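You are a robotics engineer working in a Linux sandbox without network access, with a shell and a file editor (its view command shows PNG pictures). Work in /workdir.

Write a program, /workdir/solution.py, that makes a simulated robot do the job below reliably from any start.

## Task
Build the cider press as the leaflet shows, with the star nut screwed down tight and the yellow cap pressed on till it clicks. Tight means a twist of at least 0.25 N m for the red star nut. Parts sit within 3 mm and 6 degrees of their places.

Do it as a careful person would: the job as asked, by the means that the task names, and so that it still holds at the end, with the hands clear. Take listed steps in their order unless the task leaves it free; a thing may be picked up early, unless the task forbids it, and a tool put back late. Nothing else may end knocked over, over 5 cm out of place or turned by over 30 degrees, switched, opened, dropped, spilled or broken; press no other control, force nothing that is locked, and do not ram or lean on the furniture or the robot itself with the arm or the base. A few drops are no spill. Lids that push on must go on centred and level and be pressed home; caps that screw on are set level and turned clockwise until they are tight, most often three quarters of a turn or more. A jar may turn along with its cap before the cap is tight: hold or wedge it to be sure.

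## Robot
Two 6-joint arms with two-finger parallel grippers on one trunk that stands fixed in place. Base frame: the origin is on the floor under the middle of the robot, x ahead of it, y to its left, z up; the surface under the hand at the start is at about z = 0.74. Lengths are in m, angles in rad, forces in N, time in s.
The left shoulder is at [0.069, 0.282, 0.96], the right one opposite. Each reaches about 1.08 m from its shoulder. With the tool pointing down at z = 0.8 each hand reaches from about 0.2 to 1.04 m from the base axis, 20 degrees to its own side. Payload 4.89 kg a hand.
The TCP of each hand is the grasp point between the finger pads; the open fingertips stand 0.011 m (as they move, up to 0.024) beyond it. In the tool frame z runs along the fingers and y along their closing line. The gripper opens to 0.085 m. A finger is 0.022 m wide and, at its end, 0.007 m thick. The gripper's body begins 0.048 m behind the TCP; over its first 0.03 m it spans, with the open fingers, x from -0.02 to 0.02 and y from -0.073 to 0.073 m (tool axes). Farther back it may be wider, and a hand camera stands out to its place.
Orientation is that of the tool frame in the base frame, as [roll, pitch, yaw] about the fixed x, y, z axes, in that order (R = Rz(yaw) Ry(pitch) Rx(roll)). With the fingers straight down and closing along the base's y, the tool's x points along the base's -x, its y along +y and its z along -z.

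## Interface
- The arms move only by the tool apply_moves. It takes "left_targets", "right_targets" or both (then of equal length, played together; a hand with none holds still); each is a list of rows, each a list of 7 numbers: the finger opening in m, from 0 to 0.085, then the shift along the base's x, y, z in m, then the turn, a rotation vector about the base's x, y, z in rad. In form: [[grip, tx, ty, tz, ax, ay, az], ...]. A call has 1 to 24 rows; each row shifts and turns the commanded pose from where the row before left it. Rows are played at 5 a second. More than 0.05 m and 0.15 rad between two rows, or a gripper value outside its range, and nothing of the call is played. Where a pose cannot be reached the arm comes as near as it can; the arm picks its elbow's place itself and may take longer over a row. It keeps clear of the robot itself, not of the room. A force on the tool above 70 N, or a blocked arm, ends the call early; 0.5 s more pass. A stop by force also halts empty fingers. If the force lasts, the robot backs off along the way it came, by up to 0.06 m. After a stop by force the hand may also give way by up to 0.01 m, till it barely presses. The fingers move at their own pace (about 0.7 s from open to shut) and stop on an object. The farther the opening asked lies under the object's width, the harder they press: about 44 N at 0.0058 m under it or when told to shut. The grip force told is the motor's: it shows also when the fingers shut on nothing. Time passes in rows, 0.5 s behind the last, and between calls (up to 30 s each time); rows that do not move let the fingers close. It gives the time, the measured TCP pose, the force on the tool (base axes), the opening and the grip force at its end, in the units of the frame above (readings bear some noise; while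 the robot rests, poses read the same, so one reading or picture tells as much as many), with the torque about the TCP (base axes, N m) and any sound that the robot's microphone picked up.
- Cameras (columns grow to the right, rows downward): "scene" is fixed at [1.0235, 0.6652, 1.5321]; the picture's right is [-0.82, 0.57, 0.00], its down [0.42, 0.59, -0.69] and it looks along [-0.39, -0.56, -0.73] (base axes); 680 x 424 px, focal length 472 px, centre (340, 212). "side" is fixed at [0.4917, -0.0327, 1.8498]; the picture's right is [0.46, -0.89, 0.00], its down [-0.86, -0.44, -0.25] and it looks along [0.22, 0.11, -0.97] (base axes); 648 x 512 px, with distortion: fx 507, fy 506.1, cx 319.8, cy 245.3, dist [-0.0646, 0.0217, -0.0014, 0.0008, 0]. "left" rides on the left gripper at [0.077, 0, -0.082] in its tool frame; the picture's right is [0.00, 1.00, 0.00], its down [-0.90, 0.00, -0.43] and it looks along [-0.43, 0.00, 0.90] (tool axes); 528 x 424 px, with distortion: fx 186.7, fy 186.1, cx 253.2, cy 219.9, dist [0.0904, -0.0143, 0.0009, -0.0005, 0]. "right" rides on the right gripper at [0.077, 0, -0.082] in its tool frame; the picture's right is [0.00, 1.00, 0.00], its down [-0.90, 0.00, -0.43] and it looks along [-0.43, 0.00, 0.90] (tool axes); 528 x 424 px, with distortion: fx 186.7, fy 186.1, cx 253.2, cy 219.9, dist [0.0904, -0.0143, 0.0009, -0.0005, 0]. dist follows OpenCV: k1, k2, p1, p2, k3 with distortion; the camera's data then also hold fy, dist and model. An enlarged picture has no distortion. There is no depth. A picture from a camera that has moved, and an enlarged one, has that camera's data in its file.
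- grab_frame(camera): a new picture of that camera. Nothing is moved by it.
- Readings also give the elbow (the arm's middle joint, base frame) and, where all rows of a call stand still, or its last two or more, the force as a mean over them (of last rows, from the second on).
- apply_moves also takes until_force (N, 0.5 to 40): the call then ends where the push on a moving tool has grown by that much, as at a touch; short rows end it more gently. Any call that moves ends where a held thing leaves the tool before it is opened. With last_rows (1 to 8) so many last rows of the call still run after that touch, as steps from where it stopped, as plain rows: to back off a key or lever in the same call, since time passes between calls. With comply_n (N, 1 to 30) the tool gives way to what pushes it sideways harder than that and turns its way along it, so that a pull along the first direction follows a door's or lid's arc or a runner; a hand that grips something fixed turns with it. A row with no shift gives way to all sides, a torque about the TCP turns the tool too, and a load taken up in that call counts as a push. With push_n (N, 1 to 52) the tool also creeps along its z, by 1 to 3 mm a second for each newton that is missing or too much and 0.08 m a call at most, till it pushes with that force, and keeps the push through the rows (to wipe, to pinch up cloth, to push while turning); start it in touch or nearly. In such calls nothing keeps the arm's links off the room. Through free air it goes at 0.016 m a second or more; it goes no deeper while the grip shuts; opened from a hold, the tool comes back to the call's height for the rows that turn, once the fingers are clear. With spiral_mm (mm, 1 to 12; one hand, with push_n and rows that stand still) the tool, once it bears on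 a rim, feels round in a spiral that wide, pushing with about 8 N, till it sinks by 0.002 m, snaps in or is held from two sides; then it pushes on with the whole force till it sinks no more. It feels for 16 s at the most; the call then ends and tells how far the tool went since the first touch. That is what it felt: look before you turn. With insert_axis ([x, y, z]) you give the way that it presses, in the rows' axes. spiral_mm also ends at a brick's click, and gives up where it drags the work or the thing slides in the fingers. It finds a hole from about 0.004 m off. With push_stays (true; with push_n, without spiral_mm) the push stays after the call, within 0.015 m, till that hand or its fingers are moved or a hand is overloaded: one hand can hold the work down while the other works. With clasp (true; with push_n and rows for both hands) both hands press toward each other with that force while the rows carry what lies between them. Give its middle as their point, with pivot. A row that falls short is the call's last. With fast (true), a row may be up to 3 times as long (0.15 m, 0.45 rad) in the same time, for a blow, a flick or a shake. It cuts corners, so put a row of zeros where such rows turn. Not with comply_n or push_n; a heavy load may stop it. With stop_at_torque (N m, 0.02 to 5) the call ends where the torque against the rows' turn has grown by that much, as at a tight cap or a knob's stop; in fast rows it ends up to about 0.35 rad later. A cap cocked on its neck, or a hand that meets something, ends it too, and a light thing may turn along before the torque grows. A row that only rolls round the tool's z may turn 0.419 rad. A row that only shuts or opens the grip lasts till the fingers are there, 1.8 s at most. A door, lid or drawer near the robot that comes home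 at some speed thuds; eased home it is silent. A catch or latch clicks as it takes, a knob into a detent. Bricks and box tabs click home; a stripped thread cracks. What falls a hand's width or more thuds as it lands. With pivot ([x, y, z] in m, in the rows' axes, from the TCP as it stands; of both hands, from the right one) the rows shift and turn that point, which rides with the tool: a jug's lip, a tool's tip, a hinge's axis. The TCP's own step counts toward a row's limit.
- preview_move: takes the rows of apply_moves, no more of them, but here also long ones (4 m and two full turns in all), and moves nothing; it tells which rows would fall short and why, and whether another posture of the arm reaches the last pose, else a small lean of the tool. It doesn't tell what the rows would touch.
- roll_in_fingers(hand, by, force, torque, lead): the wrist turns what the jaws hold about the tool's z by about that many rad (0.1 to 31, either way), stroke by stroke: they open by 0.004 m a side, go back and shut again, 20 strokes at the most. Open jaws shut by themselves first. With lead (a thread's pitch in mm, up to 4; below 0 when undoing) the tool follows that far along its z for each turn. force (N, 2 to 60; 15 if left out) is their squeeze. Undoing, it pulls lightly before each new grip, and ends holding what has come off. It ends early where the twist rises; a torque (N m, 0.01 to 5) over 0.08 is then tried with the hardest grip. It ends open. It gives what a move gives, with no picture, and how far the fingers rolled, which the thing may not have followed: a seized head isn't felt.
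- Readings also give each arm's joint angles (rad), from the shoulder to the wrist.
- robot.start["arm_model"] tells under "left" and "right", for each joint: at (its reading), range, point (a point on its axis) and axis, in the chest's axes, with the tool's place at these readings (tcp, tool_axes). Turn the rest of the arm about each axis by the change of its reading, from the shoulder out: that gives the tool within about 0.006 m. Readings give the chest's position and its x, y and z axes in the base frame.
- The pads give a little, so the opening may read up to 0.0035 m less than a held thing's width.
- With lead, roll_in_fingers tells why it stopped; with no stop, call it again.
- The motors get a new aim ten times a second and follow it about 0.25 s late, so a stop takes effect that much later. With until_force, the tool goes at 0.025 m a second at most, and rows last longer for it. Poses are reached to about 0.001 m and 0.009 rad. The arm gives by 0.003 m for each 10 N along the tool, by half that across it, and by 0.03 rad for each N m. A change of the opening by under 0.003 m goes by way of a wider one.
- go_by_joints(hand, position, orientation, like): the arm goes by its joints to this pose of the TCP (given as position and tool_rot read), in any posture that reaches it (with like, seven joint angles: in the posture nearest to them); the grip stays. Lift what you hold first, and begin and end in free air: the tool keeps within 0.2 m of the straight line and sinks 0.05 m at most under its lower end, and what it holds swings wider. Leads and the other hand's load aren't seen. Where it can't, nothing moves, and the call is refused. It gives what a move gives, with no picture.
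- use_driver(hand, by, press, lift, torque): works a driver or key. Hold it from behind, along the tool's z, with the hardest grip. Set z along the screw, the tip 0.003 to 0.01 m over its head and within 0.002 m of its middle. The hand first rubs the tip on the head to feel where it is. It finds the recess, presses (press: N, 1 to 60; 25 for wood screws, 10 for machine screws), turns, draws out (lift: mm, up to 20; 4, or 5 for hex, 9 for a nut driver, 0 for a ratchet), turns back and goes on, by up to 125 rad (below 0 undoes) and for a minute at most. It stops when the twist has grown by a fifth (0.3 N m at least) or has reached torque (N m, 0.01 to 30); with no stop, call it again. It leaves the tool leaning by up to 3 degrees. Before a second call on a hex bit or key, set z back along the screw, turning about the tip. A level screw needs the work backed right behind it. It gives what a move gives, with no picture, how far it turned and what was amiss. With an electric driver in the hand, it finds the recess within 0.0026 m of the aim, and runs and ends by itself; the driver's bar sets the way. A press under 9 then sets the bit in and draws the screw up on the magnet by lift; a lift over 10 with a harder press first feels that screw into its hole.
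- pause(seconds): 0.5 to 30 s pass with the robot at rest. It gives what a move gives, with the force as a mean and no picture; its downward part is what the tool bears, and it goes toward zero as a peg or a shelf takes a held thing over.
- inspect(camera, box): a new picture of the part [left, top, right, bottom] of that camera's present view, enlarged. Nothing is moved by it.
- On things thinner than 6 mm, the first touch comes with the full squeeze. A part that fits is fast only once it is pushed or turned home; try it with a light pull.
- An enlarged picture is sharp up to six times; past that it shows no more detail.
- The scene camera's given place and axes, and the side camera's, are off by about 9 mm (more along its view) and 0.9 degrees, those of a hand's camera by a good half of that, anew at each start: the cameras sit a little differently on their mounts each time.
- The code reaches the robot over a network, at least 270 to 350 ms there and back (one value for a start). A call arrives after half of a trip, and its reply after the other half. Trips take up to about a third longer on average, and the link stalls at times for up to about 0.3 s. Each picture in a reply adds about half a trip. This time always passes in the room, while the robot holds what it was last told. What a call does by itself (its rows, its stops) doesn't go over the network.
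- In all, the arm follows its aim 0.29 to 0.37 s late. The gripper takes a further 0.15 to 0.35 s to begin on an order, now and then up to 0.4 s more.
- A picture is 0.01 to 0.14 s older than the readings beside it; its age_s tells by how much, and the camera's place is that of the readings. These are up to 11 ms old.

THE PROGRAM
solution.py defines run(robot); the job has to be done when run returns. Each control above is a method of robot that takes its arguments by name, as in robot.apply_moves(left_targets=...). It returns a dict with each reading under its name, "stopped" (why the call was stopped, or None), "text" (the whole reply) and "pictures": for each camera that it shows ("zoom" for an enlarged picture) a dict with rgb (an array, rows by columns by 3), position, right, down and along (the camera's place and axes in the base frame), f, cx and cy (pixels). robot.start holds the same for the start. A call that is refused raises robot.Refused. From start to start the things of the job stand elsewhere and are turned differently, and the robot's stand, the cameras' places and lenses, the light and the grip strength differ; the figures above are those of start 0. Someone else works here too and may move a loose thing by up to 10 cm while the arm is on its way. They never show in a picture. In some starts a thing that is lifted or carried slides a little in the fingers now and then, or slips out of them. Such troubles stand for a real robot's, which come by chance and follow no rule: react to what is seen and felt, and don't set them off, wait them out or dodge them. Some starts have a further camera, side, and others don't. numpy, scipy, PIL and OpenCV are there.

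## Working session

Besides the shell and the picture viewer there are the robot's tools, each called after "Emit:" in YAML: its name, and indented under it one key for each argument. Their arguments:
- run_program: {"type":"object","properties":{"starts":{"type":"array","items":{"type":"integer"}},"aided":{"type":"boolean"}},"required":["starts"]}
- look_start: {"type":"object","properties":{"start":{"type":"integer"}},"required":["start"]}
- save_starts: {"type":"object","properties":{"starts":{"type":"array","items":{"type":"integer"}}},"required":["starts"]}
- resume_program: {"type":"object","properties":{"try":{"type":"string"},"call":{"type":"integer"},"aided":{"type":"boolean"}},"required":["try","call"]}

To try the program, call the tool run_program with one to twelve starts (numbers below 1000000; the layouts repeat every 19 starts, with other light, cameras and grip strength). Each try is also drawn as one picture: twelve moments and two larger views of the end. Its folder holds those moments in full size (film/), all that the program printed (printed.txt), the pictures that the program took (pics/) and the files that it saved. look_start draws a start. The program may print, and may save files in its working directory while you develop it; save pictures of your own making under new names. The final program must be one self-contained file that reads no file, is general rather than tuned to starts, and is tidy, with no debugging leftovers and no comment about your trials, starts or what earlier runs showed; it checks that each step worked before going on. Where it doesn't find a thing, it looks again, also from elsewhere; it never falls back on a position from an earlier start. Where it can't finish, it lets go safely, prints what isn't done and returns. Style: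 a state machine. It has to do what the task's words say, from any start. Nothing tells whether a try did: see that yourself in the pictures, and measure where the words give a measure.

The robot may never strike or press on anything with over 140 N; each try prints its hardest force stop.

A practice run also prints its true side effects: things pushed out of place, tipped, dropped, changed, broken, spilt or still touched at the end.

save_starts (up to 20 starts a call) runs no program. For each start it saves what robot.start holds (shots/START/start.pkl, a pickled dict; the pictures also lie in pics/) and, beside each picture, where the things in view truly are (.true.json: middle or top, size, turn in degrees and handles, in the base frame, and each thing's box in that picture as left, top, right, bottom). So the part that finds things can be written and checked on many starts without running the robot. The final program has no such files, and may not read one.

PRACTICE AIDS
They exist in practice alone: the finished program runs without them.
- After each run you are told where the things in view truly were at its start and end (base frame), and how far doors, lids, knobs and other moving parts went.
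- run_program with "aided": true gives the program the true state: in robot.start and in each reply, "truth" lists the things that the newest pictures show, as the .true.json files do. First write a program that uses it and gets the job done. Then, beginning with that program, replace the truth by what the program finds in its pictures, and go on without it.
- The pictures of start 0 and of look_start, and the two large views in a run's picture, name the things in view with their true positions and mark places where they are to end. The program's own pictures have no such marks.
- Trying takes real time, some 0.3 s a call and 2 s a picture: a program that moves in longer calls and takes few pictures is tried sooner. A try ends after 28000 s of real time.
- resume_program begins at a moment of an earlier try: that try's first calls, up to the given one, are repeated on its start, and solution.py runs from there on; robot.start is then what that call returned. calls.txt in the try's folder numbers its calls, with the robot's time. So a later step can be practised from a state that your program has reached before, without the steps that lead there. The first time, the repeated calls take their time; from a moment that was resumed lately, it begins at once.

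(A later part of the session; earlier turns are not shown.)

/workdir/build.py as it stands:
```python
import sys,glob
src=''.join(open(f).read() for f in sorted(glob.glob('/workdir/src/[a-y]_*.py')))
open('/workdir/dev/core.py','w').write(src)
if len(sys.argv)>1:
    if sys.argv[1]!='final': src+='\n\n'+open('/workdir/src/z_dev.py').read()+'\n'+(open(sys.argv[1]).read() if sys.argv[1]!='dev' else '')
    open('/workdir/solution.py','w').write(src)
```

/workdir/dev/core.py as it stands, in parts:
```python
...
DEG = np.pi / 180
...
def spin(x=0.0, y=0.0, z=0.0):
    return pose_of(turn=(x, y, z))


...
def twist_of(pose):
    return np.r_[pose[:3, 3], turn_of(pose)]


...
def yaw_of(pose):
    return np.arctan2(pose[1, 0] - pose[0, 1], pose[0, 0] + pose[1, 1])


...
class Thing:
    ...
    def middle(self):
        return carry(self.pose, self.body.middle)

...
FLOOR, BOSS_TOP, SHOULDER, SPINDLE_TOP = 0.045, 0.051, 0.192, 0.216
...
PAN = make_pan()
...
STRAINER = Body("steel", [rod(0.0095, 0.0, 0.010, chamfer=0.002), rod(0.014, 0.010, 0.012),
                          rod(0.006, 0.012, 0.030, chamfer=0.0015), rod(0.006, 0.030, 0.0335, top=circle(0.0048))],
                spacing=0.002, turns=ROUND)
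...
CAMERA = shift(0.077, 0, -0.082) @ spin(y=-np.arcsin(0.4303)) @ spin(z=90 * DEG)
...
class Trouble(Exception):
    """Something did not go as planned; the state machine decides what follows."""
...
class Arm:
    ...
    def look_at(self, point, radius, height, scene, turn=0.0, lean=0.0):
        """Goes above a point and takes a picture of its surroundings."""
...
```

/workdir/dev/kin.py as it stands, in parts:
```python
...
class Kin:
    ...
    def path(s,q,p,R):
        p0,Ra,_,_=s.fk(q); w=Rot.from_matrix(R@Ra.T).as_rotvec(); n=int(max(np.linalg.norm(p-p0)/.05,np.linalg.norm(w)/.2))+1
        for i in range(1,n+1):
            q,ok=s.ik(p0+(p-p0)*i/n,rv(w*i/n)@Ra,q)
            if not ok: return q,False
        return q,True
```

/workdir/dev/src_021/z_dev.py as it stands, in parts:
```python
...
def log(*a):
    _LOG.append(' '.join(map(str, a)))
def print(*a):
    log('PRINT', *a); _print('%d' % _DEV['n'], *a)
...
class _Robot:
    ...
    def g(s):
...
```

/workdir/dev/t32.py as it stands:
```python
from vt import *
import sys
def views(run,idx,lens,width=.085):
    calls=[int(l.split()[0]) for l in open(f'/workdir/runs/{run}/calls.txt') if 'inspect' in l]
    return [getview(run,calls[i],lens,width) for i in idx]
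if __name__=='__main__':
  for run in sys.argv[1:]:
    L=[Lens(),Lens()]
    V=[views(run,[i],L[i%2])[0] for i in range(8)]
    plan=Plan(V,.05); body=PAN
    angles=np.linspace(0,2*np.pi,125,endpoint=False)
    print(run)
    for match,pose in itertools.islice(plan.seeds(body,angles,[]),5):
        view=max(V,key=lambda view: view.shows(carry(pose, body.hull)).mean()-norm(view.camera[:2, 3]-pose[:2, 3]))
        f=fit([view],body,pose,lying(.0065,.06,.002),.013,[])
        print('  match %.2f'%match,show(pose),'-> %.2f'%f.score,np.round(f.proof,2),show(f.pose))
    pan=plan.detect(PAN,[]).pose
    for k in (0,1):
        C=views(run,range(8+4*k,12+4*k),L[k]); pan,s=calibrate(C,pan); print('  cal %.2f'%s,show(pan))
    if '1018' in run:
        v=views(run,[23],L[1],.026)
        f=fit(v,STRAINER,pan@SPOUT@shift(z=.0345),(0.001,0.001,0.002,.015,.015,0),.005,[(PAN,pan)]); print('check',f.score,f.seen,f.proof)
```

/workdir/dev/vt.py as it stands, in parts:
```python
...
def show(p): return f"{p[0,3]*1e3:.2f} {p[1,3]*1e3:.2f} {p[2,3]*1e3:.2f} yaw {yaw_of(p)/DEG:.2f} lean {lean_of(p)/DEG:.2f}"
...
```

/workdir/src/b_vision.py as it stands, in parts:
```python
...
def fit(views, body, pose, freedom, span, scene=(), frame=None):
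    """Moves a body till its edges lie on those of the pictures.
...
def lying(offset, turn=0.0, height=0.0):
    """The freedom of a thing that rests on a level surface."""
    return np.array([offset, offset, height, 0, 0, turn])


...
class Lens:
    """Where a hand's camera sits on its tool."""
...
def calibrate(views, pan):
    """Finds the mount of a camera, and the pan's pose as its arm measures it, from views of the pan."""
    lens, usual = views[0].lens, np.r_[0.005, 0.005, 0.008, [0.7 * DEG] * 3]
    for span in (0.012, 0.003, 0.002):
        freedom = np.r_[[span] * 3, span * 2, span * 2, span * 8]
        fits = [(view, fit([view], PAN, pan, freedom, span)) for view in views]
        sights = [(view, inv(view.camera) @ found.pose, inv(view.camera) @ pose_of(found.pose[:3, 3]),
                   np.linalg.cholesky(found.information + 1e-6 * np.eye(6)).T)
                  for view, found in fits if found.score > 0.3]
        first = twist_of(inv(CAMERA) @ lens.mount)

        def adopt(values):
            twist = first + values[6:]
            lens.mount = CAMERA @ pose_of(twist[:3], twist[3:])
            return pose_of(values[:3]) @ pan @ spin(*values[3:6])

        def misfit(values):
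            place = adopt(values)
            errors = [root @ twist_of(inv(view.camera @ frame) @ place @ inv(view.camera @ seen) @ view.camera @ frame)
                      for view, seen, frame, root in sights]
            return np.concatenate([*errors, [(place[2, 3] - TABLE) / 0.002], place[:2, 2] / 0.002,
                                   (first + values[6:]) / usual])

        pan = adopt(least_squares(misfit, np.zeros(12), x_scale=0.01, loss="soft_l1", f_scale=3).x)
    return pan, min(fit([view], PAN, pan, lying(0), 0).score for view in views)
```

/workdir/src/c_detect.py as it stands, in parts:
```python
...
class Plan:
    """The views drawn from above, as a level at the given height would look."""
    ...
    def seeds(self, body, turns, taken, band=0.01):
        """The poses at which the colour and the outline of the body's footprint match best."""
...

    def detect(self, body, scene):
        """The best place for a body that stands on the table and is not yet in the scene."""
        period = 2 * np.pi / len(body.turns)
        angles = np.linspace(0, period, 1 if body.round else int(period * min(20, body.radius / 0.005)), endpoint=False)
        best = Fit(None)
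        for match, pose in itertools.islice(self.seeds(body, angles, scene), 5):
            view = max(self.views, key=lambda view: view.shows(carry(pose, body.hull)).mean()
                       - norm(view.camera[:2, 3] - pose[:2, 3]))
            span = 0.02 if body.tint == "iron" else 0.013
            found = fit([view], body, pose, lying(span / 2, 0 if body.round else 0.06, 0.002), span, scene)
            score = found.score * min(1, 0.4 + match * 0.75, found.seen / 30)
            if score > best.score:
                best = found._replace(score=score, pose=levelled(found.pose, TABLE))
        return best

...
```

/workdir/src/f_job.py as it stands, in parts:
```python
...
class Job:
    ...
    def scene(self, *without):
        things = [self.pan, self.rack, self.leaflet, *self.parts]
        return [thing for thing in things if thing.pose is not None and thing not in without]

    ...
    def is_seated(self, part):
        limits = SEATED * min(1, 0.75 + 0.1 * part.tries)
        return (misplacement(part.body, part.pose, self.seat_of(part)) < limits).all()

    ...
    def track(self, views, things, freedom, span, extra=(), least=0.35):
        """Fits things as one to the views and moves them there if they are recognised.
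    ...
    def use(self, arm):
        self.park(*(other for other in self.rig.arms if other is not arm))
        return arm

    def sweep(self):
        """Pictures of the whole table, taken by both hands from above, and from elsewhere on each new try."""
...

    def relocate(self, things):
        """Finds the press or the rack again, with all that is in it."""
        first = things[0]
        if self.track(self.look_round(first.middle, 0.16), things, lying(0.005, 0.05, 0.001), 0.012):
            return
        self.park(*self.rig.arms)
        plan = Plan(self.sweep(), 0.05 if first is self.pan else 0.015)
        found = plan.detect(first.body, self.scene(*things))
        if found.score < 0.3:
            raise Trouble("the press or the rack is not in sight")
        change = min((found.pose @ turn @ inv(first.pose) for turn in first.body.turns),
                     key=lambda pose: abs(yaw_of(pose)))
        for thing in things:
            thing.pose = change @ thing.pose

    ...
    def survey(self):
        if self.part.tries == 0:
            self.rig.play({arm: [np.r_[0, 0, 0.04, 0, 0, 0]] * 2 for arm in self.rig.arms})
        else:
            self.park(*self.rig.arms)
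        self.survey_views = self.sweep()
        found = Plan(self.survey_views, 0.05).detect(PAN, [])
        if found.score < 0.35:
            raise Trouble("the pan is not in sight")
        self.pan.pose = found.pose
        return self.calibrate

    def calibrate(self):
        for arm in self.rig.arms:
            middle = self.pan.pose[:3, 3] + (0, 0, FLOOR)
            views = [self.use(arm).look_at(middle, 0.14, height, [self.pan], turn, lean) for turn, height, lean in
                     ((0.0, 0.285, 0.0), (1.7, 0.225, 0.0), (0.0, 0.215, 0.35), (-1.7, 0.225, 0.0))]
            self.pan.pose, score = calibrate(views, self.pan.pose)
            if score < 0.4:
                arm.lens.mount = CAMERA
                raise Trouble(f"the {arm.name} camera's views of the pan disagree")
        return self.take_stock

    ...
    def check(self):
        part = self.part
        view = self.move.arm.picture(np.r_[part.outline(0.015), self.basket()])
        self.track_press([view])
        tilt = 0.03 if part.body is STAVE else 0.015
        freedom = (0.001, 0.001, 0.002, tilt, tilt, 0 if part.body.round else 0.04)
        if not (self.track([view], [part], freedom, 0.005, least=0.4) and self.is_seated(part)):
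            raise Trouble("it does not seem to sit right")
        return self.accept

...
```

View /workdir/s1.png

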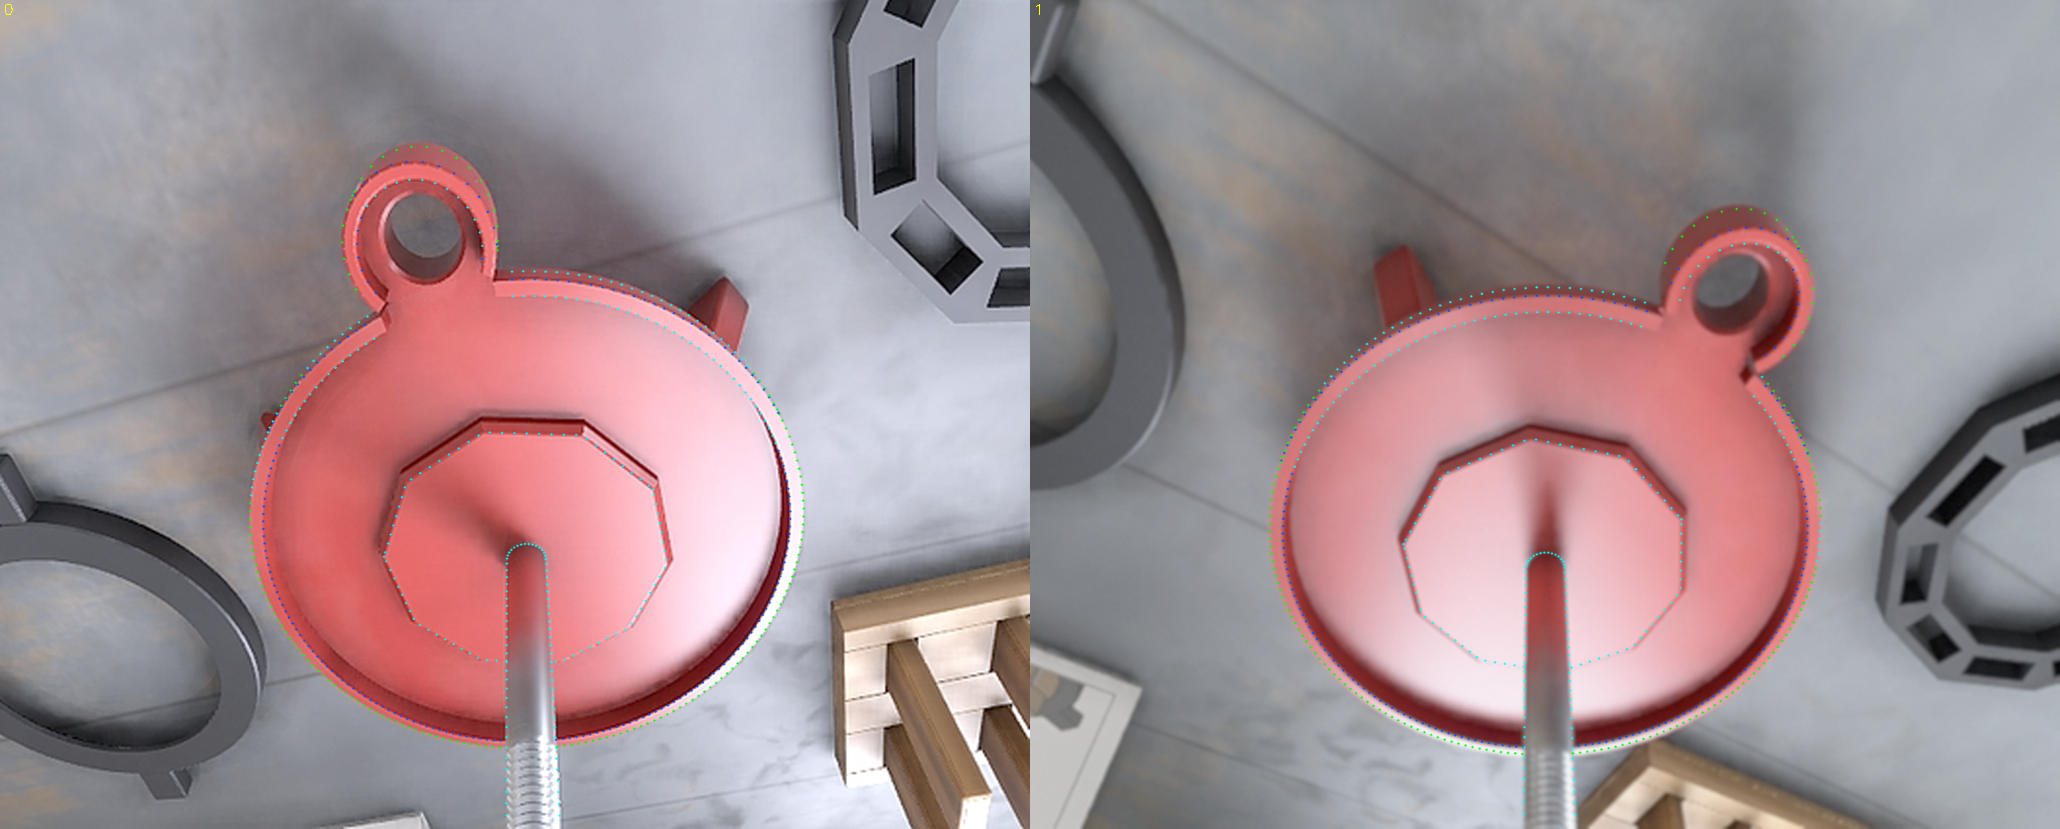

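```bash
cd /workdir && cp -r src dev/src_022 && python3 - <<'E'
import sys; sys.path.insert(0,'dev'); from ed import sub
sub('b_vision.py','''    for span in (0.012, 0.003, 0.002):
        freedom = np.r_[[span] * 3, span * 2, span * 2, span * 8]
        fits = [(view, fit([view], PAN, pan, freedom, span)) for view in views]
''','''    for span, share in ((0.012, 0.85), (0.003, 0.6), (0.002, 0.6)):
        freedom = np.r_[[span] * 3, [min(0.012, span * 2)] * 2, span * 8]
        fits = [(view, fit([view], PAN, pan, freedom, span)) for view in views]
        least = max(0.3, share * np.median([found.score for _, found in fits]))
''')
sub('b_vision.py','for view, found in fits if found.score > 0.3]','for view, found in fits if found.score > least]')
sub('b_vision.py','''    return pan, min(fit([view], PAN, pan, lying(0), 0).score for view in views)
''','''    fits = [fit([view], PAN, pan, lying(0), 0) for view in views]
    agreed = min(found.score for found in fits) > 0.4 and np.mean([found.proof[5] for found in fits]) > 0.45
    return pan if agreed and (abs(twist_of(inv(CAMERA) @ lens.mount)) < 4 * usual).all() else None
''')
sub('b_vision.py','''    """Finds the mount of a camera, and the pan's pose as its arm measures it, from views of the pan."""
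''','''    """Finds the mount of a camera from views of the pan; gives the pan's pose, or None if the views disagree.

    Views that fit much worse than the others, as in glare, are left out.
    """
''')
sub('c_detect.py','def detect(self, body, scene):','def detect(self, body, scene, candidates=5):')
sub('c_detect.py','self.seeds(body, angles, scene), 5):','self.seeds(body, angles, scene), candidates):')
sub('f_job.py','''        found = Plan(self.survey_views, 0.05).detect(PAN, [])
        if found.score < 0.35:
            raise Trouble("the pan is not in sight")
        self.pan.pose = found.pose
        return self.calibrate
''','''        self.spot_pan(Plan(self.survey_views, 0.05))
        return self.calibrate
''')
sub('f_job.py','''            middle = self.pan.pose[:3, 3] + (0, 0, FLOOR)
            views = [self.use(arm).look_at(middle, 0.14, height, [self.pan], turn, lean) for turn, height, lean in
                     ((0.0, 0.285, 0.0), (1.7, 0.225, 0.0), (0.0, 0.215, 0.35), (-1.7, 0.225, 0.0))]
            self.pan.pose, score = calibrate(views, self.pan.pose)
            if score < 0.4:
                arm.lens.mount = CAMERA
                raise Trouble(f"the {arm.name} camera's views of the pan disagree")
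''','''            middle, aside = self.pan.pose[:3, 3] + (0, 0, FLOOR), (0.0, 0.9, -0.9)[self.part.tries % 3]
            views = [self.use(arm).look_at(middle, 0.14, height, [self.pan], turn, lean) for turn, height, lean in
                     ((aside, 0.285, 0.0), (1.7, 0.225, 0.0), (aside, 0.215, 0.35), (-1.7, 0.225, 0.0))]
            self.spot_pan(Plan([views[self.part.tries % 4]], 0.05, middle[:2] - 0.18, (0.36, 0.36)))
            pose = calibrate(views, self.pan.pose)
            if pose is None:
                arm.lens.mount = CAMERA
                raise Trouble(f"the {arm.name} camera's views of the pan disagree")
            self.pan.pose = pose
''')
sub('f_job.py','''    def relocate(self, things):
''','''    def spot_pan(self, plan):
        found = plan.detect(PAN, [])
        if found.score < 0.35:
            raise Trouble("the pan is not in sight")
        self.pan.pose = found.pose

    def relocate(self, things):
''')
sub('f_job.py','''        plan = Plan(self.sweep(), 0.05 if first is self.pan else 0.015)
        found = plan.detect(first.body, self.scene(*things))
''','''        height, candidates = (0.05, 1) if first is self.pan else (0.015, 5)
        found = Plan(self.sweep(), height).detect(first.body, self.scene(*things), candidates)
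''')
sub('f_job.py','''        if not (self.track([view], [part], freedom, 0.005, least=0.4) and self.is_seated(part)):
''','''        least = 0.65 if part.body is STRAINER else 0.4
        if not (self.track([view], [part], freedom, 0.005, least=least) and self.is_seated(part)):
''')
E
python3 build.py && cd dev && cat > t35.py <<'E'
from t32 import *
for run in sys.argv[1:]:
    L=[Lens(),Lens()]
    V=[views(run,[i],L[i%2])[0] for i in range(8)]
    pan=Plan(V,.05).detect(PAN,[]).pose
    print(run,show(pan))
    for k in (0,1):
        C=views(run,range(8+4*k,12+4*k),L[k])
        t=time.process_time()
        F=[Plan([v],.05,pan[:2,3]-.18,(.36,.36)).detect(PAN,[]) for v in C]
        print('  close',['%.2f %.1f'%(f.score,yaw_of(f.pose)/DEG) for f in F],'%.1f s'%((time.process_time()-t)/4))
        bad=calibrate(C,F[0].pose@spin(z=36*DEG)); L[k].mount=CAMERA
        pan=calibrate(C,F[0].pose); G=[fit([v],PAN,pan,lying(0),0) for v in C]
        print('  cal',show(pan),twist_of(inv(CAMERA)@L[k].mount)*1e3,np.array([g.score for g in G]),np.array([g.proof[5] for g in G]),bad is None)
E
for r in 022_start1011 022_start1012 022_start1018 022_start1019 021_start2 021_start8; do python3 t35.py $r > /tmp/o_$r.txt 2>&1 & done; wait; cat /tmp/o_02*.txt; nproc
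```

```text
021_start2 508.96 16.18 740.00 yaw -90.19 lean 0.00
  close ['0.85 -90.1', '0.84 -90.0', '0.80 -90.0', '0.87 -90.0'] 2.3 s
  cal 509.70 15.10 740.47 yaw -89.98 lean 0.13 [ 2.5   5.69  1.71 11.15 -6.43 -3.03] [0.89 0.88 0.84 0.88] [0.91 0.87 0.69 0.94] True
  close ['0.90 -90.2', '0.92 -90.0', '0.78 -90.3', '0.90 -90.1'] 2.5 s
  cal 509.85 15.10 740.35 yaw -90.03 lean 0.07 [ 2.54  1.18 -5.91 -1.55  1.8  -1.  ] [0.88 0.92 0.77 0.92] [0.9  0.87 0.57 0.89] True
021_start8 730.92 84.72 740.00 yaw 79.65 lean 0.00
  close ['0.85 80.0', '0.82 80.0', '0.76 79.3', '0.80 79.9'] 2.3 s
  cal 734.38 88.15 739.76 yaw 79.39 lean 0.06 [ 0.2   0.81  3.81 -1.97  2.9  10.6 ] [0.86 0.85 0.78 0.86] [0.78 0.84 0.26 0.7 ] True
  close ['0.89 79.6', '0.84 79.6', '0.77 79.8', '0.88 79.5'] 2.6 s
  cal 734.35 88.21 740.27 yaw 79.54 lean 0.04 [ 2.71 -0.8  -1.78  7.37 -7.47 -0.65] [0.91 0.87 0.83 0.91] [0.9  0.78 0.82 0.72] True
022_start1011 670.27 116.87 740.00 yaw -89.03 lean 0.00
  close ['0.87 -88.8', '0.88 -88.8', '0.70 -88.9', '0.88 -88.7'] 2.3 s
  cal 676.61 120.06 741.95 yaw -89.06 lean 0.08 [0.74 4.38 3.84 0.13 2.83 6.9 ] [0.88 0.91 0.71 0.9 ] [0.89 0.89 0.67 0.9 ] True
  close ['0.79 -88.8', '0.85 -88.7', '0.62 -89.0', '0.80 -88.7'] 2.5 s
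  cal 677.47 119.50 739.50 yaw -89.20 lean 0.21 [ -0.91  -1.75 -10.59  -0.5    3.63  10.33] [0.8  0.86 0.66 0.84] [0.9  0.84 0.59 0.86] True
022_start1012 545.63 -31.38 740.00 yaw -90.52 lean 0.00
  close ['0.90 -90.2', '0.87 -89.9', '0.76 -90.4', '0.88 -90.1'] 2.3 s
  cal 553.71 -30.64 741.63 yaw -90.41 lean 0.06 [-0.05  6.46 -9.02  6.04  3.88  7.79] [0.91 0.9  0.79 0.89] [0.88 0.83 0.59 0.93] True
  close ['0.91 -90.5', '0.87 -90.4', '0.84 -90.4', '0.85 -90.3'] 2.6 s
  cal 553.13 -29.83 740.31 yaw -90.38 lean 0.09 [ 2.45  1.92  6.98 -7.77 -1.05 -0.77] [0.92 0.89 0.82 0.87] [0.91 0.88 0.68 0.87] True
022_start1018 609.75 116.44 740.00 yaw -90.06 lean 0.00
  close ['0.93 -90.0', '0.88 -90.0', '0.85 -90.1', '0.88 -90.0'] 2.3 s
  cal 608.66 115.39 740.60 yaw -90.34 lean 0.17 [-0.62 -0.95 -0.11  1.62 -1.47  4.98] [0.91 0.89 0.83 0.89] [0.85 0.88 0.76 0.9 ] True
  close ['0.91 -90.9', '0.87 -90.8', '0.82 -90.9', '0.89 -90.7'] 2.6 s
  cal 609.24 114.62 740.24 yaw -90.31 lean 0.16 [-0.12  2.53  0.6  -2.8   6.31 -6.9 ] [0.91 0.87 0.81 0.91] [0.87 0.91 0.57 0.89] True
022_start1019 554.05 -31.45 740.00 yaw -92.29 lean 0.00
  close ['0.80 -90.1', '0.71 -89.8', '0.74 -90.3', '0.86 -89.9'] 2.3 s
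  cal 559.20 -34.96 741.83 yaw -89.75 lean 0.07 [ 1.39  1.24  1.48 17.73 -1.03 -3.22] [0.81 0.78 0.82 0.89] [0.89 0.87 0.63 0.93] True
  close ['0.75 -90.2', '0.85 -90.3', '0.70 -90.3', '0.85 -90.2'] 2.6 s
  cal 560.04 -35.78 740.71 yaw -90.32 lean 0.07 [ 0.46  5.19  5.08 -3.01 -9.74 -2.75] [0.78 0.89 0.78 0.89] [0.93 0.89 0.57 0.87] True
2
```

```bash
cd /workdir && ls runs/022_start1011 runs/022_start1011/film; for r in 1011 1012 1019; do cat runs/022_start$r/printed.txt; done; python3 - <<'E'
import cv2,glob,numpy as np
ims=[]
for r in (1011,1012,1019):
    f=sorted(glob.glob(f'/workdir/runs/022_start{r}/pics/*_zoom.png'),key=lambda p:int(p.split('/')[-1].split('_')[0]))
    ims.append(cv2.imread(f[-1]))
cv2.imwrite('/workdir/s1.png',np.hstack(ims))
E
```

```text
runs/022_start1011:
calls.txt
film
film.png
pics
printed.txt
solution.py

runs/022_start1011/film:
00_0s.png
01_45s.png
02_84s.png
03_126s.png
04_166s.png
05_237s.png
06_295s.png
07_412s.png
08_513s.png
09_715s.png
10_841s.png
11_936s.png
strainer: the right hand lost what it held
strainer: the left hand lost what it held
foot ring: it does not go onto its seat
stave: it does not go onto its seat
top hoop: it does not seem to sit right
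```

View /workdir/s1.png

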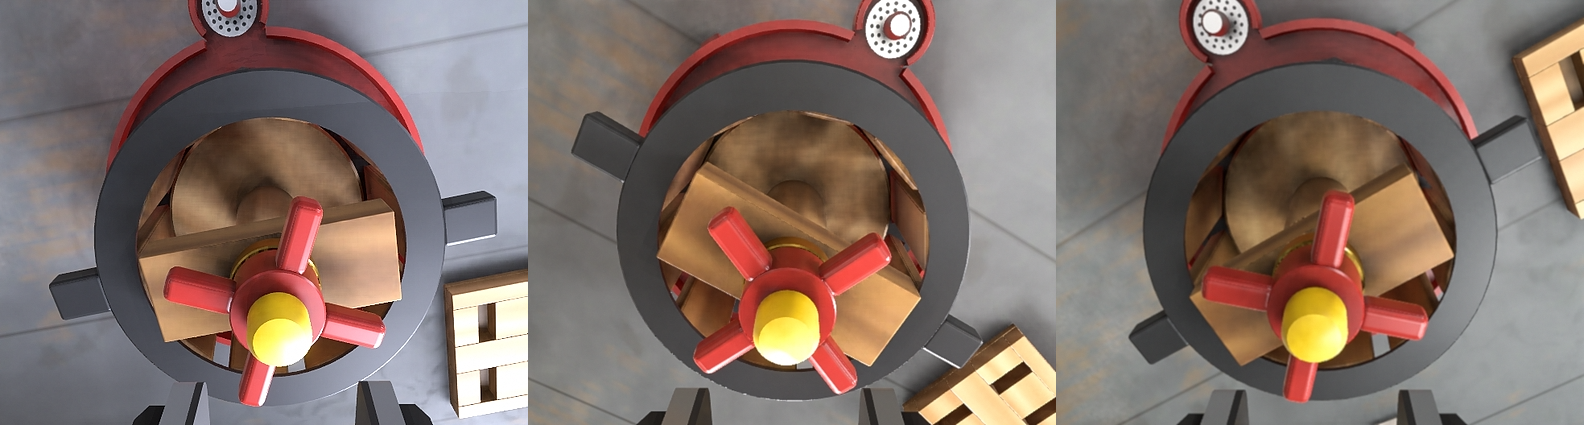

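```bash
cd /workdir && cat src/z_dev.py | head -135; cat lg2.sh; python3 build.py dev
```

```text
# ================= development only =================
import re, pickle, time, traceback, base64, zlib
np.set_printoptions(precision=2, suppress=True, linewidth=200)
_LOG = []
_FITS = []
_VIEWS = {}
_BODIES = {v: k for k, v in list(globals().items()) if isinstance(v, Body)}
_DEV = dict(n=0, clock=0, truth=[], job=None, setup=None, resume=None)
_print = print
def log(*a):
    _LOG.append(' '.join(map(str, a)))
def print(*a):
    log('PRINT', *a); _print('%d' % _DEV['n'], *a)
def _p(p):
    return '[%.1f %.1f %.1f y%.1f l%.1f]' % (*(p[:3, 3] * 1e3), yaw_of(p) / DEG, lean_of(p) / DEG)
def _tw(t):
    return '(%.1f %.1f %.1f | %.1f %.1f %.1f)' % (*(t[:3] * 1e3), *(t[3:] / DEG))
class _Robot:
    def __init__(s, r):
        s.r, s.start, s.Refused = r, r.start, r.Refused
    def __getattr__(s, name):
        def call(**kw):
            _DEV['n'] += 1
            if _DEV['n'] > _DEV.get('cap', 900) or time.process_time() > 1200: raise RuntimeError('dev cap')
            rep = getattr(s.r, name)(**kw)
            if rep.get('truth') is not None and rep.get('pictures'): _DEV['truth'] = rep['truth']
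            if name == 'inspect':
                if _DEV['n'] < 4: log(list(rep))
                return rep
            for h in ('left', 'right'):
                if h + '_targets' in kw or kw.get('hand') == h:
                    rows = np.array(kw.get(h + '_targets', [[0] * 7]))
                    opts = {k: v for k, v in kw.items() if 'targets' not in k}
                    text = rep['text']
                    extra = ' '.join(l for l in text.split('\n') if not l.startswith(('left_', 'right_', 'chest', 'clock')) and 'joints allow' not in l)
                    extra = extra.replace('the force on the tool changed by as much as was asked', 'FORCE').replace('the torque grew by the amount asked', 'TORQUE').replace('stopped in ', '')
                    extra = re.sub(r'; the commanded pose[^.]*?(\.\s|$)', ' ', re.sub(r'\((left|right) hand\)', '', extra))[:200]
                    log('  #%d t%.0f %s %s n%d g%.0f sum%s %s -> %s y%.1f w%.1f gf%.0f F%s T%s %s' % (
                        _DEV['n'], rep['clock'], name[:5], h[0], len(rows), rows[-1, 0] * 1e3, _tw(rows[:, 1:].sum(0)), opts or '',
                        np.round(np.array(rep[h + '_position']) * 1e3, 1), rep[h + '_tool_rot'][2] / DEG, rep[h + '_width'] * 1e3, rep[h + '_grasp_force'],
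                        np.array(rep[h + '_contact_force']), np.array(rep[h + '_wrist_torque']), extra))
            _DEV['clock'] = rep.get('clock', 0)
            return rep
        return call
_view_init = View.__init__
def _vi(s, *a):
    _view_init(s, *a); s.n = _DEV['n']; _VIEWS[s.n] = (s.lens, s.tool, s.width)
View.__init__ = _vi
_group_init = Group.__init__
def _gi(s, origin, things):
    _group_init(s, origin, things); s.items = [(_BODIES[b], inv(origin) @ p) for b, p in things]
Group.__init__ = _gi
_fit = fit
_TN = dict(PAN='pan', FOOT='foot', STAVE='stave', HOOP='hoop', PLATE='plate', BLOCK='block', THRUST='thrust')
def fit(views, body, pose, freedom, span, scene=(), frame=None):
    f = _fit(views, body, pose, freedom, span, scene, frame)
    items = getattr(body, 'items', None) or [(_BODIES[body], np.eye(4))]
    name = items[0][0]
    _FITS.append(dict(views=[(v.n, v.lens.mount, v.width) for v in views], items=items, start=pose, pose=f.pose, score=f.score, freedom=freedom, span=span,
                      frame=frame, scene=[(_BODIES[b], p) for b, p in scene], state=_DEV.get('state')))
    if _DEV.get('state') not in ('survey', 'calibrate', 'take_stock') and not _DEV.get('quiet'):
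        tr = ''
        c = carry(f.pose, globals()[name].middle)
        T = [t for t in _DEV['truth'] if name in _TN and _TN[name] in t['name'] and views[-1].n == _DEV['n']]
        if T:
            t = min(T, key=lambda t: norm(t['centre'] - c)); tr = 'truth-fit %s yaw %s tilt %s' % (np.round((t['centre'] - c) * 1e3, 1), t['yaw'], t['tilt'])
        d = gap(pose, f.pose) if frame is None else twist_of(inv(frame) @ f.pose @ inv(pose) @ frame)
        log('  #%d fit %s%s s%.2f%s n%d %s d%s %s' % (views[0].n, name, '+%d' % (len(items) - 1) if len(items) > 1 else '', f.score, '' if frame is None else ' p%.2f' % f.proof[[2, 4]].mean(), f.seen, _p(f.pose), _tw(d), tr))
    return f
_feel = Arm.feel_down
def _fd(s, *a):
    r = _feel(s, *a); j = _DEV['job']
    if s.load and j.goal:
        log('     height %.1f off %s' % (j.height() * 1e3, _tw(gap(j.seat() @ j.move.seated, s.pose @ s.hold))))
    return r
Arm.feel_down = _fd
def _wrap(name):
    f = getattr(Job, name)
    def g(s):
        _DEV['state'] = name
        log('== %s %s  #%d t%.0f cpu%.0f' % (name, s.part.step.name if s.goal else '', _DEV['n'], _DEV['clock'], time.process_time()))
        r = f(s)
        if name in ('take_stock', 'calibrate'):
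            log([(_BODIES[t.body], None if t.pose is None else _p(t.pose)) for t in (s.pan, s.rack, s.leaflet, *s.parts) if t.body is not STAVE])
            log([_tw(twist_of(inv(CAMERA) @ a.lens.mount)) for a in s.rig.arms])
            if name == 'take_stock' and _DEV['setup']: return _DEV['setup'](s) or r
        return r
    g.__name__ = name
    setattr(Job, name, g)
for _n in ('survey', 'calibrate', 'take_stock', 'find', 'pick', 'place', 'screw', 'audit', 'align', 'start_thread', 'press', 'release', 'check', 'recover', 'finish', 'tighten', 'put_down', 'give_up', 'put_off', 'drag'):
    if hasattr(Job, _n): _wrap(_n)
_locate = Volume.locate
_LOCS = []
def _lc(s, body, hints=()):
    _DEV['quiet'] = True; n0 = len(_FITS); t0 = time.process_time()
    r = _locate(s, body, hints)
    _DEV['quiet'] = False; del _FITS[n0:]
    name = _BODIES[body]
    T = [t for t in _DEV['truth'] if name in _TN and _TN[name] in t['name']]
    _LOCS.append(dict(views=[v.n for v in s.views], name=name, scene=[(_BODIES[b], p) for b, p in s.scene], hints=list(hints), lower=s.lower, upper=s.points[-1, -1, -1], cell=s.cell,
                      results=[(f.pose, f.score, f.seen) for f in r], truth=T))
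    log('  #%d LOCATE%d %s cpu%.0f' % (_DEV['n'], len(_LOCS) - 1, name, time.process_time() - t0), *['s%.2f n%d %s' % (f.score, f.seen, _p(pose_of(carry(f.pose, body.middle), turn_of(f.pose)))) for f in r[:3]])
    if T and r:
        t = min(T, key=lambda t: norm(t['centre'] - carry(r[0].pose, body.middle))); log('     truth', np.round(np.array(t['centre']) * 1e3), t['yaw'], t['tilt'])
    return r
Volume.locate = _lc
_seated = Job.is_seated
def _is(s, p):
    log('     misplacement', p.step.name, misplacement(p.body, p.pose, s.seat_of(p)) * (1e3, 1e3, 1 / DEG)); return _seated(s, p)
Job.is_seated = _is
_cal = calibrate
def calibrate(*a):
    r = _cal(*a); log('  calibration %.2f' % r[1]); return r
_plan = plan_move
def plan_move(*a, **k):
    m = _plan(*a, **k)
    log('  plan', a[1].name, 'none' if not m else '')
    if m: log('     ', m.arm.name, 'tilt %.0f w%.0f early %.1f' % (np.degrees(np.arcsin(-m.grasp.tool[2, 0])), m.grasp.width * 1e3, m.grasp.early * 1e3))
    return m
def run(robot):
    try:
        job = _DEV['job'] = Job(_Robot(robot))
        job.run()
    except Exception:
        print(traceback.format_exc()[-900:])
    finally:
        _print('end t%.0f calls %d' % (_DEV['clock'], _DEV['n']))
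        open('log.txt', 'w').write('\n'.join(_LOG) + '\n')
        pickle.dump(_FITS, open('fits.pkl', 'wb')); pickle.dump(_LOCS, open('locs.pkl', 'wb'))
        pickle.dump({n: (l.mount, t, w) for n, (l, t, w) in _VIEWS.items()}, open('views.pkl', 'wb'))
#!/bin/bash
# compact: lg2.sh run from to
sed -n "/$2/,/$3/p" /workdir/runs/$1/log.txt | grep -v "fit PAN\|fit FOOT s[0-9.]* n" | sed -E 's/ T\[[^]]*\]//; s/-0\.0\b/0/g; s/\b0\.0\b/0/g; s/ +/ /g; s/apply //; s/truth-fit/T/; s/\[[0-9. -]* y[-0-9.]* (l[0-9.]*)\] d/\1 d/; s/ yaw \S+//; s/\{.until_force.: ([0-9]+)\}/uf\1/; s/ t[0-9]+ / /' | cut -c1-${4:-150}
```

```bash
cd /workdir && python3 - <<'E'
import sys; sys.path.insert(0,'dev'); from ed import sub
sub('z_dev.py',"log('  calibration %.2f' % r[1])","log('  calibration', r is not None)")
E
python3 build.py dev; df -h . | tail -1
```

```text
/dev/vda        252G  1.9G   80G   3% /
```

Emit:
run_program:
  starts: [2013,2006,2002,1996,2009,1998]

```text
start 2013: the program ran to its end; ended at 1551 s after 642 calls; force stops 0; side effects: none; picture: runs/023_start2013/film.png
truly, at the start (base frame, m): cider press pan middle [0.648, 0.065, 0.848], turned -90.0 degrees; slotted foot ring middle [0.538, 0.327, 0.748], turned -167.0 degrees; oak stave middle [0.679, 0.435, 0.796], turned -87.0 degrees; oak stave middle [0.681, 0.391, 0.796], turned -87.0 degrees; oak stave middle [0.684, 0.348, 0.796], turned -87.0 degrees; oak stave middle [0.686, 0.304, 0.796], turned -87.0 degrees; oak stave middle [0.688, 0.26, 0.796], turned -87.0 degrees; oak stave middle [0.733, 0.438, 0.796], turned -87.0 degrees; oak stave middle [0.735, 0.394, 0.796], turned -87.0 degrees; oak stave middle [0.737, 0.351, 0.796], turned -87.0 degrees; oak stave middle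 [0.74, 0.307, 0.796], turned -87.0 degrees; oak stave middle [0.742, 0.263, 0.796], turned -87.0 degrees; top hoop middle [0.716, -0.15, 0.748], turned -81.0 degrees; pressing plate middle [0.723, -0.391, 0.785], turned 29.0 degrees; pressure block middle [0.516, -0.389, 0.751], turned -173.0 degrees; thrust ring middle [0.504, -0.294, 0.745], turned -82.0 degrees
truly, at the end (base frame, m): cider press pan middle [0.648, 0.065, 0.848], turned -90.0 degrees; slotted foot ring middle [0.66, 0.065, 0.793], turned 126.0 degrees; oak stave middle [0.718, 0.046, 0.835], turned 162.0 degrees; oak stave middle [0.696, 0.015, 0.835], turned -54.0 degrees; oak stave middle [0.718, 0.084, 0.835], turned -162.0 degrees; oak stave middle [0.66, 0.003, 0.835], turned -90.0 degrees; oak stave middle [0.696, 0.115, 0.835], turned -126.0 degrees; oak stave middle [0.623, 0.015, 0.835], turned -126.0 degrees; oak stave middle [0.66, 0.126, 0.835], turned 90.0 degrees; oak stave middle [0.601, 0.046, 0.835], turned -162.0 degrees; oak stave middle [0.623, 0.115, 0.835], turned -54.0 degrees; oak stave middle [0.602, 0.085, 0.835], turned 161.0 degrees; top hoop middle [0.661, 0.066, 0.88], turned -90.0 degrees; pressing plate middle [0.659, 0.065, 0.845], turned 85.0 degrees; pressure block middle [0.66, 0.064, 0.901], turned -90.0 degrees; thrust ring middle [0.66, 0.065, 0.917], turned -3.0 degrees
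60 foot ring: it is not where it was
209 stave: it does not go onto its seat
211 stave: the left hand lost what it held
239 stave: the right hand lost what it held
342 top hoop: it does not seem to sit right
362 pressing plate: the right hand lost what it held
402 pressure block: the right hand lost what it held
428 pressure block: the right hand lost what it held
472 thrust ring: the right hand lost what it held
524 star nut: the right hand lost what it held
end t1551 calls 642

start 2006: the program ran to its end; ended at 1077 s after 465 calls; force stops 0; side effects: none; picture: runs/023_start2006/film.png
truly, at the start (base frame, m): cider press pan middle [0.598, 0.115, 0.848], turned -90.0 degrees; slotted foot ring middle [0.534, 0.357, 0.748], turned -92.0 degrees; oak stave middle [0.72, 0.426, 0.796], turned -91.0 degrees; oak stave middle [0.719, 0.382, 0.796], turned -91.0 degrees; oak stave middle [0.718, 0.338, 0.796], turned -91.0 degrees; oak stave middle [0.716, 0.294, 0.796], turned -91.0 degrees; oak stave middle [0.715, 0.25, 0.796], turned -91.0 degrees; oak stave middle [0.774, 0.425, 0.796], turned -91.0 degrees; oak stave middle [0.773, 0.381, 0.796], turned -91.0 degrees; oak stave middle [0.772, 0.337, 0.796], turned -91.0 degrees; oak stave middle [0.77, 0.293, 0.796], turned -91.0 degrees; oak stave middle [0.769, 0.249, 0.796], turned -91.0 degrees; top hoop middle [0.63, -0.095, 0.748], turned -20.0 degrees; pressing plate middle [0.66, -0.26, 0.785], turned -90.0 degrees; pressure block middle [0.446, -0.051, 0.751], turned 2.0 degrees; thrust ring middle [0.413, 0.021, 0.745], turned -53.0 degrees
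truly, at the end (base frame, m): cider press pan middle [0.598, 0.115, 0.848], turned -90.0 degrees; slotted foot ring middle [0.61, 0.115, 0.793], turned -160.0 degrees; oak stave middle [0.669, 0.097, 0.835], turned -16.0 degrees; oak stave middle [0.647, 0.066, 0.835], turned -52.0 degrees; oak stave middle [0.668, 0.135, 0.835], turned -160.0 degrees; oak stave middle [0.611, 0.053, 0.835], turned -89.0 degrees; oak stave middle [0.645, 0.165, 0.835], turned -124.0 degrees; oak stave middle [0.575, 0.064, 0.835], turned -125.0 degrees; oak stave middle [0.609, 0.176, 0.835], turned -89.0 degrees; oak stave middle [0.552, 0.094, 0.835], turned -160.0 degrees; oak stave middle [0.572, 0.164, 0.835], turned -52.0 degrees; oak stave middle [0.551, 0.132, 0.835], turned -16.0 degrees; top hoop middle [0.609, 0.116, 0.88], turned 89.0 degrees; pressing plate middle [0.609, 0.115, 0.845], turned -73.0 degrees; pressure block middle [0.61, 0.115, 0.901], turned 90.0 degrees; thrust ring middle [0.61, 0.115, 0.917], turned -23.0 degrees
287 pressing plate: the right hand lost what it held
356 top hoop: it seems to have shifted
end t1077 calls 465

start 2002: the program ran to its end; ended at 953 s after 405 calls; force stops 0; side effects: none; picture: runs/023_start2002/film.png
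truly, at the start (base frame, m): cider press pan middle [0.766, -0.009, 0.848], turned -97.0 degrees; slotted foot ring middle [0.666, 0.238, 0.748], turned -64.0 degrees; oak stave middle [0.823, 0.33, 0.796], turned -91.0 degrees; oak stave middle [0.822, 0.286, 0.796], turned -91.0 degrees; oak stave middle [0.821, 0.242, 0.796], turned -91.0 degrees; oak stave middle [0.82, 0.198, 0.796], turned -91.0 degrees; oak stave middle [0.819, 0.154, 0.796], turned -91.0 degrees; oak stave middle [0.877, 0.328, 0.796], turned -91.0 degrees; oak stave middle [0.876, 0.285, 0.796], turned -91.0 degrees; oak stave middle [0.875, 0.241, 0.796], turned -91.0 degrees; oak stave middle [0.874, 0.197, 0.796], turned -91.0 degrees; oak stave middle [0.873, 0.153, 0.796], turned -91.0 degrees; top hoop middle [0.797, -0.264, 0.748], turned -96.0 degrees; pressing plate middle [0.846, -0.523, 0.785], turned -152.0 degrees; pressure block middle [0.579, -0.049, 0.751], turned 176.0 degrees; thrust ring middle [0.637, -0.296, 0.745], turned -172.0 degrees
truly, at the end (base frame, m): cider press pan middle [0.766, -0.008, 0.848], turned -97.0 degrees; slotted foot ring middle [0.779, -0.01, 0.793], turned -62.0 degrees; oak stave middle [0.833, -0.037, 0.835], turned -26.0 degrees; oak stave middle [0.807, -0.065, 0.835], turned -62.0 degrees; oak stave middle [0.839, 0.001, 0.835], turned -170.0 degrees; oak stave middle [0.77, -0.071, 0.835], turned -98.0 degrees; oak stave middle [0.821, 0.034, 0.835], turned -134.0 degrees; oak stave middle [0.736, -0.054, 0.835], turned -134.0 degrees; oak stave middle [0.787, 0.05, 0.835], turned -98.0 degrees; oak stave middle [0.718, -0.021, 0.835], turned -170.0 degrees; oak stave middle [0.75, 0.044, 0.835], turned -62.0 degrees; oak stave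 middle [0.724, 0.016, 0.835], turned -26.0 degrees; top hoop middle [0.779, -0.01, 0.88], turned 82.0 degrees; pressing plate middle [0.778, -0.009, 0.845], turned -110.0 degrees; pressure block middle [0.778, -0.011, 0.901], turned -98.0 degrees; thrust ring middle [0.778, -0.009, 0.917], turned -150.0 degrees
391 yellow cap: it does not seem to sit right
end t952 calls 405

start 1996: the program ran to its end; ended at 1197 s after 512 calls; force stops 0; side effects: none; picture: runs/023_start1996/film.png
truly, at the start (base frame, m): cider press pan middle [0.708, 0.015, 0.848], turned -68.0 degrees; slotted foot ring middle [0.548, 0.247, 0.748], turned -95.0 degrees; oak stave middle [0.758, 0.386, 0.796], turned -109.0 degrees; oak stave middle [0.744, 0.344, 0.796], turned -109.0 degrees; oak stave middle [0.729, 0.302, 0.796], turned -109.0 degrees; oak stave middle [0.715, 0.261, 0.796], turned -109.0 degrees; oak stave middle [0.701, 0.219, 0.796], turned -109.0 degrees; oak stave middle [0.809, 0.368, 0.796], turned -109.0 degrees; oak stave middle [0.795, 0.326, 0.796], turned -109.0 degrees; oak stave middle [0.781, 0.285, 0.796], turned -109.0 degrees; oak stave middle [0.766, 0.243, 0.796], turned -109.0 degrees; oak stave middle [0.752, 0.202, 0.796], turned -109.0 degrees; top hoop middle [0.712, -0.258, 0.748], turned 68.0 degrees; pressing plate middle [0.585, -0.454, 0.785], turned 95.0 degrees; pressure block middle [0.516, 0.032, 0.751], turned 109.0 degrees; thrust ring middle [0.533, -0.091, 0.745], turned 5.0 degrees
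truly, at the end (base frame, m): cider press pan middle [0.708, 0.015, 0.848], turned -68.0 degrees; slotted foot ring middle [0.72, 0.019, 0.793], turned -141.0 degrees; oak stave middle [0.703, -0.04, 0.835], turned -105.0 degrees; oak stave middle [0.767, 0.058, 0.835], turned -141.0 degrees; oak stave middle [0.742, -0.038, 0.835], turned -69.0 degrees; oak stave middle [0.781, 0.022, 0.835], turned -177.0 degrees; oak stave middle [0.771, -0.014, 0.835], turned -33.0 degrees; oak stave middle [0.669, 0.053, 0.835], turned -34.0 degrees; oak stave middle [0.659, 0.017, 0.835], turned -177.0 degrees; oak stave middle [0.698, 0.077, 0.835], turned -69.0 degrees; oak stave middle [0.672, -0.019, 0.835], turned -141.0 degrees; oak stave middle [0.736, 0.079, 0.835], turned -105.0 degrees; top hoop middle [0.72, 0.019, 0.88], turned 112.0 degrees; pressing plate middle [0.719, 0.02, 0.845], turned -162.0 degrees; pressure block middle [0.719, 0.02, 0.901], turned -68.0 degrees; thrust ring middle [0.719, 0.02, 0.917], turned 18.0 degrees
222 top hoop: the right hand lost what it held
267 pressing plate: the right hand lost what it held
350 pressure block: the left hand lost what it held
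484 star nut: it does not seem to sit right
end t1197 calls 512

start 2009: the program ran to its end; ended at 1024 s after 444 calls; force stops 0; side effects: none; picture: runs/023_start2009/film.png
truly, at the start (base frame, m): cider press pan middle [0.698, 0.015, 0.848], turned -90.0 degrees; slotted foot ring middle [0.627, 0.251, 0.748], turned 102.0 degrees; oak stave middle [0.806, 0.328, 0.796], turned -87.0 degrees; oak stave middle [0.809, 0.284, 0.796], turned -87.0 degrees; oak stave middle [0.811, 0.24, 0.796], turned -87.0 degrees; oak stave middle [0.813, 0.196, 0.796], turned -87.0 degrees; oak stave middle [0.815, 0.152, 0.796], turned -87.0 degrees; oak stave middle [0.86, 0.331, 0.796], turned -87.0 degrees; oak stave middle [0.863, 0.287, 0.796], turned -87.0 degrees; oak stave middle [0.865, 0.243, 0.796], turned -87.0 degrees; oak stave middle [0.867, 0.199, 0.796], turned -87.0 degrees; oak stave middle [0.869, 0.155, 0.796], turned -87.0 degrees; top hoop middle [0.714, -0.204, 0.748], turned 97.0 degrees; pressing plate middle [0.755, -0.443, 0.785], turned 92.0 degrees; pressure block middle [0.536, -0.051, 0.751], turned -87.0 degrees; thrust ring middle [0.853, -0.293, 0.745], turned 14.0 degrees
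truly, at the end (base frame, m): cider press pan middle [0.698, 0.015, 0.848], turned -90.0 degrees; slotted foot ring middle [0.71, 0.015, 0.793], turned 90.0 degrees; oak stave middle [0.768, -0.005, 0.835], turned 161.0 degrees; oak stave middle [0.746, -0.035, 0.835], turned -54.0 degrees; oak stave middle [0.769, 0.033, 0.835], turned -163.0 degrees; oak stave middle [0.71, -0.046, 0.835], turned -90.0 degrees; oak stave middle [0.746, 0.064, 0.835], turned -126.0 degrees; oak stave middle [0.673, -0.035, 0.835], turned -127.0 degrees; oak stave middle [0.71, 0.076, 0.835], turned -90.0 degrees; oak stave middle [0.651, -0.004, 0.835], turned -162.0 degrees; oak stave middle [0.674, 0.065, 0.835], turned -54.0 degrees; oak stave middle [0.652, 0.034, 0.835], turned 162.0 degrees; top hoop middle [0.711, 0.016, 0.88], turned -90.0 degrees; pressing plate middle [0.711, 0.015, 0.845], turned 142.0 degrees; pressure block middle [0.709, 0.016, 0.901], turned -90.0 degrees; thrust ring middle [0.709, 0.015, 0.917], turned 38.0 degrees
238 top hoop: it does not seem to sit right
274 pressure block: the right hand lost what it held
317 thrust ring: the right arm was stopped: stopped in row 1 (right hand): the held thing left the tool; the commanded pose is now the measured one
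end t1024 calls 444

start 1998: the program ran to its end; ended at 931 s after 395 calls; force stops 0; side effects: none; picture: runs/023_start1998/film.png
truly, at the start (base frame, m): cider press pan middle [0.698, -0.077, 0.848], turned -93.0 degrees; slotted foot ring middle [0.579, 0.166, 0.748], turned 85.0 degrees; oak stave middle [0.729, 0.289, 0.796], turned -98.0 degrees; oak stave middle [0.723, 0.246, 0.796], turned -98.0 degrees; oak stave middle [0.718, 0.202, 0.796], turned -98.0 degrees; oak stave middle [0.712, 0.158, 0.796], turned -98.0 degrees; oak stave middle [0.706, 0.115, 0.796], turned -98.0 degrees; oak stave middle [0.783, 0.282, 0.796], turned -98.0 degrees; oak stave middle [0.777, 0.238, 0.796], turned -98.0 degrees; oak stave middle [0.771, 0.195, 0.796], turned -98.0 degrees; oak stave middle [0.765, 0.151, 0.796], turned -98.0 degrees; oak stave middle [0.76, 0.108, 0.796], turned -98.0 degrees; top hoop middle [0.729, -0.33, 0.748], turned -16.0 degrees; pressing plate middle [0.744, -0.536, 0.785], turned -23.0 degrees; pressure block middle [0.561, -0.238, 0.751], turned -97.0 degrees; thrust ring middle [0.568, -0.335, 0.745], turned 17.0 degrees
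truly, at the end (base frame, m): cider press pan middle [0.698, -0.077, 0.848], turned -93.0 degrees; slotted foot ring middle [0.71, -0.077, 0.793], turned 50.0 degrees; oak stave middle [0.768, -0.1, 0.835], turned 159.0 degrees; oak stave middle [0.744, -0.129, 0.835], turned -57.0 degrees; oak stave middle [0.77, -0.062, 0.835], turned -165.0 degrees; oak stave middle [0.707, -0.138, 0.835], turned -93.0 degrees; oak stave middle [0.749, -0.03, 0.835], turned -130.0 degrees; oak stave middle [0.672, -0.125, 0.835], turned -130.0 degrees; oak stave middle [0.714, -0.016, 0.835], turned -93.0 degrees; oak stave middle [0.651, -0.092, 0.835], turned -166.0 degrees; oak stave middle [0.678, -0.026, 0.835], turned -58.0 degrees; oak stave middle [0.653, -0.055, 0.835], turned 158.0 degrees; top hoop middle [0.71, -0.077, 0.88], turned 87.0 degrees; pressing plate middle [0.71, -0.077, 0.845], turned 23.0 degrees; pressure block middle [0.71, -0.078, 0.901], turned -92.0 degrees; thrust ring middle [0.71, -0.078, 0.917], turned 24.0 degrees
51 foot ring: the fingers did not close on it
end t931 calls 395
```

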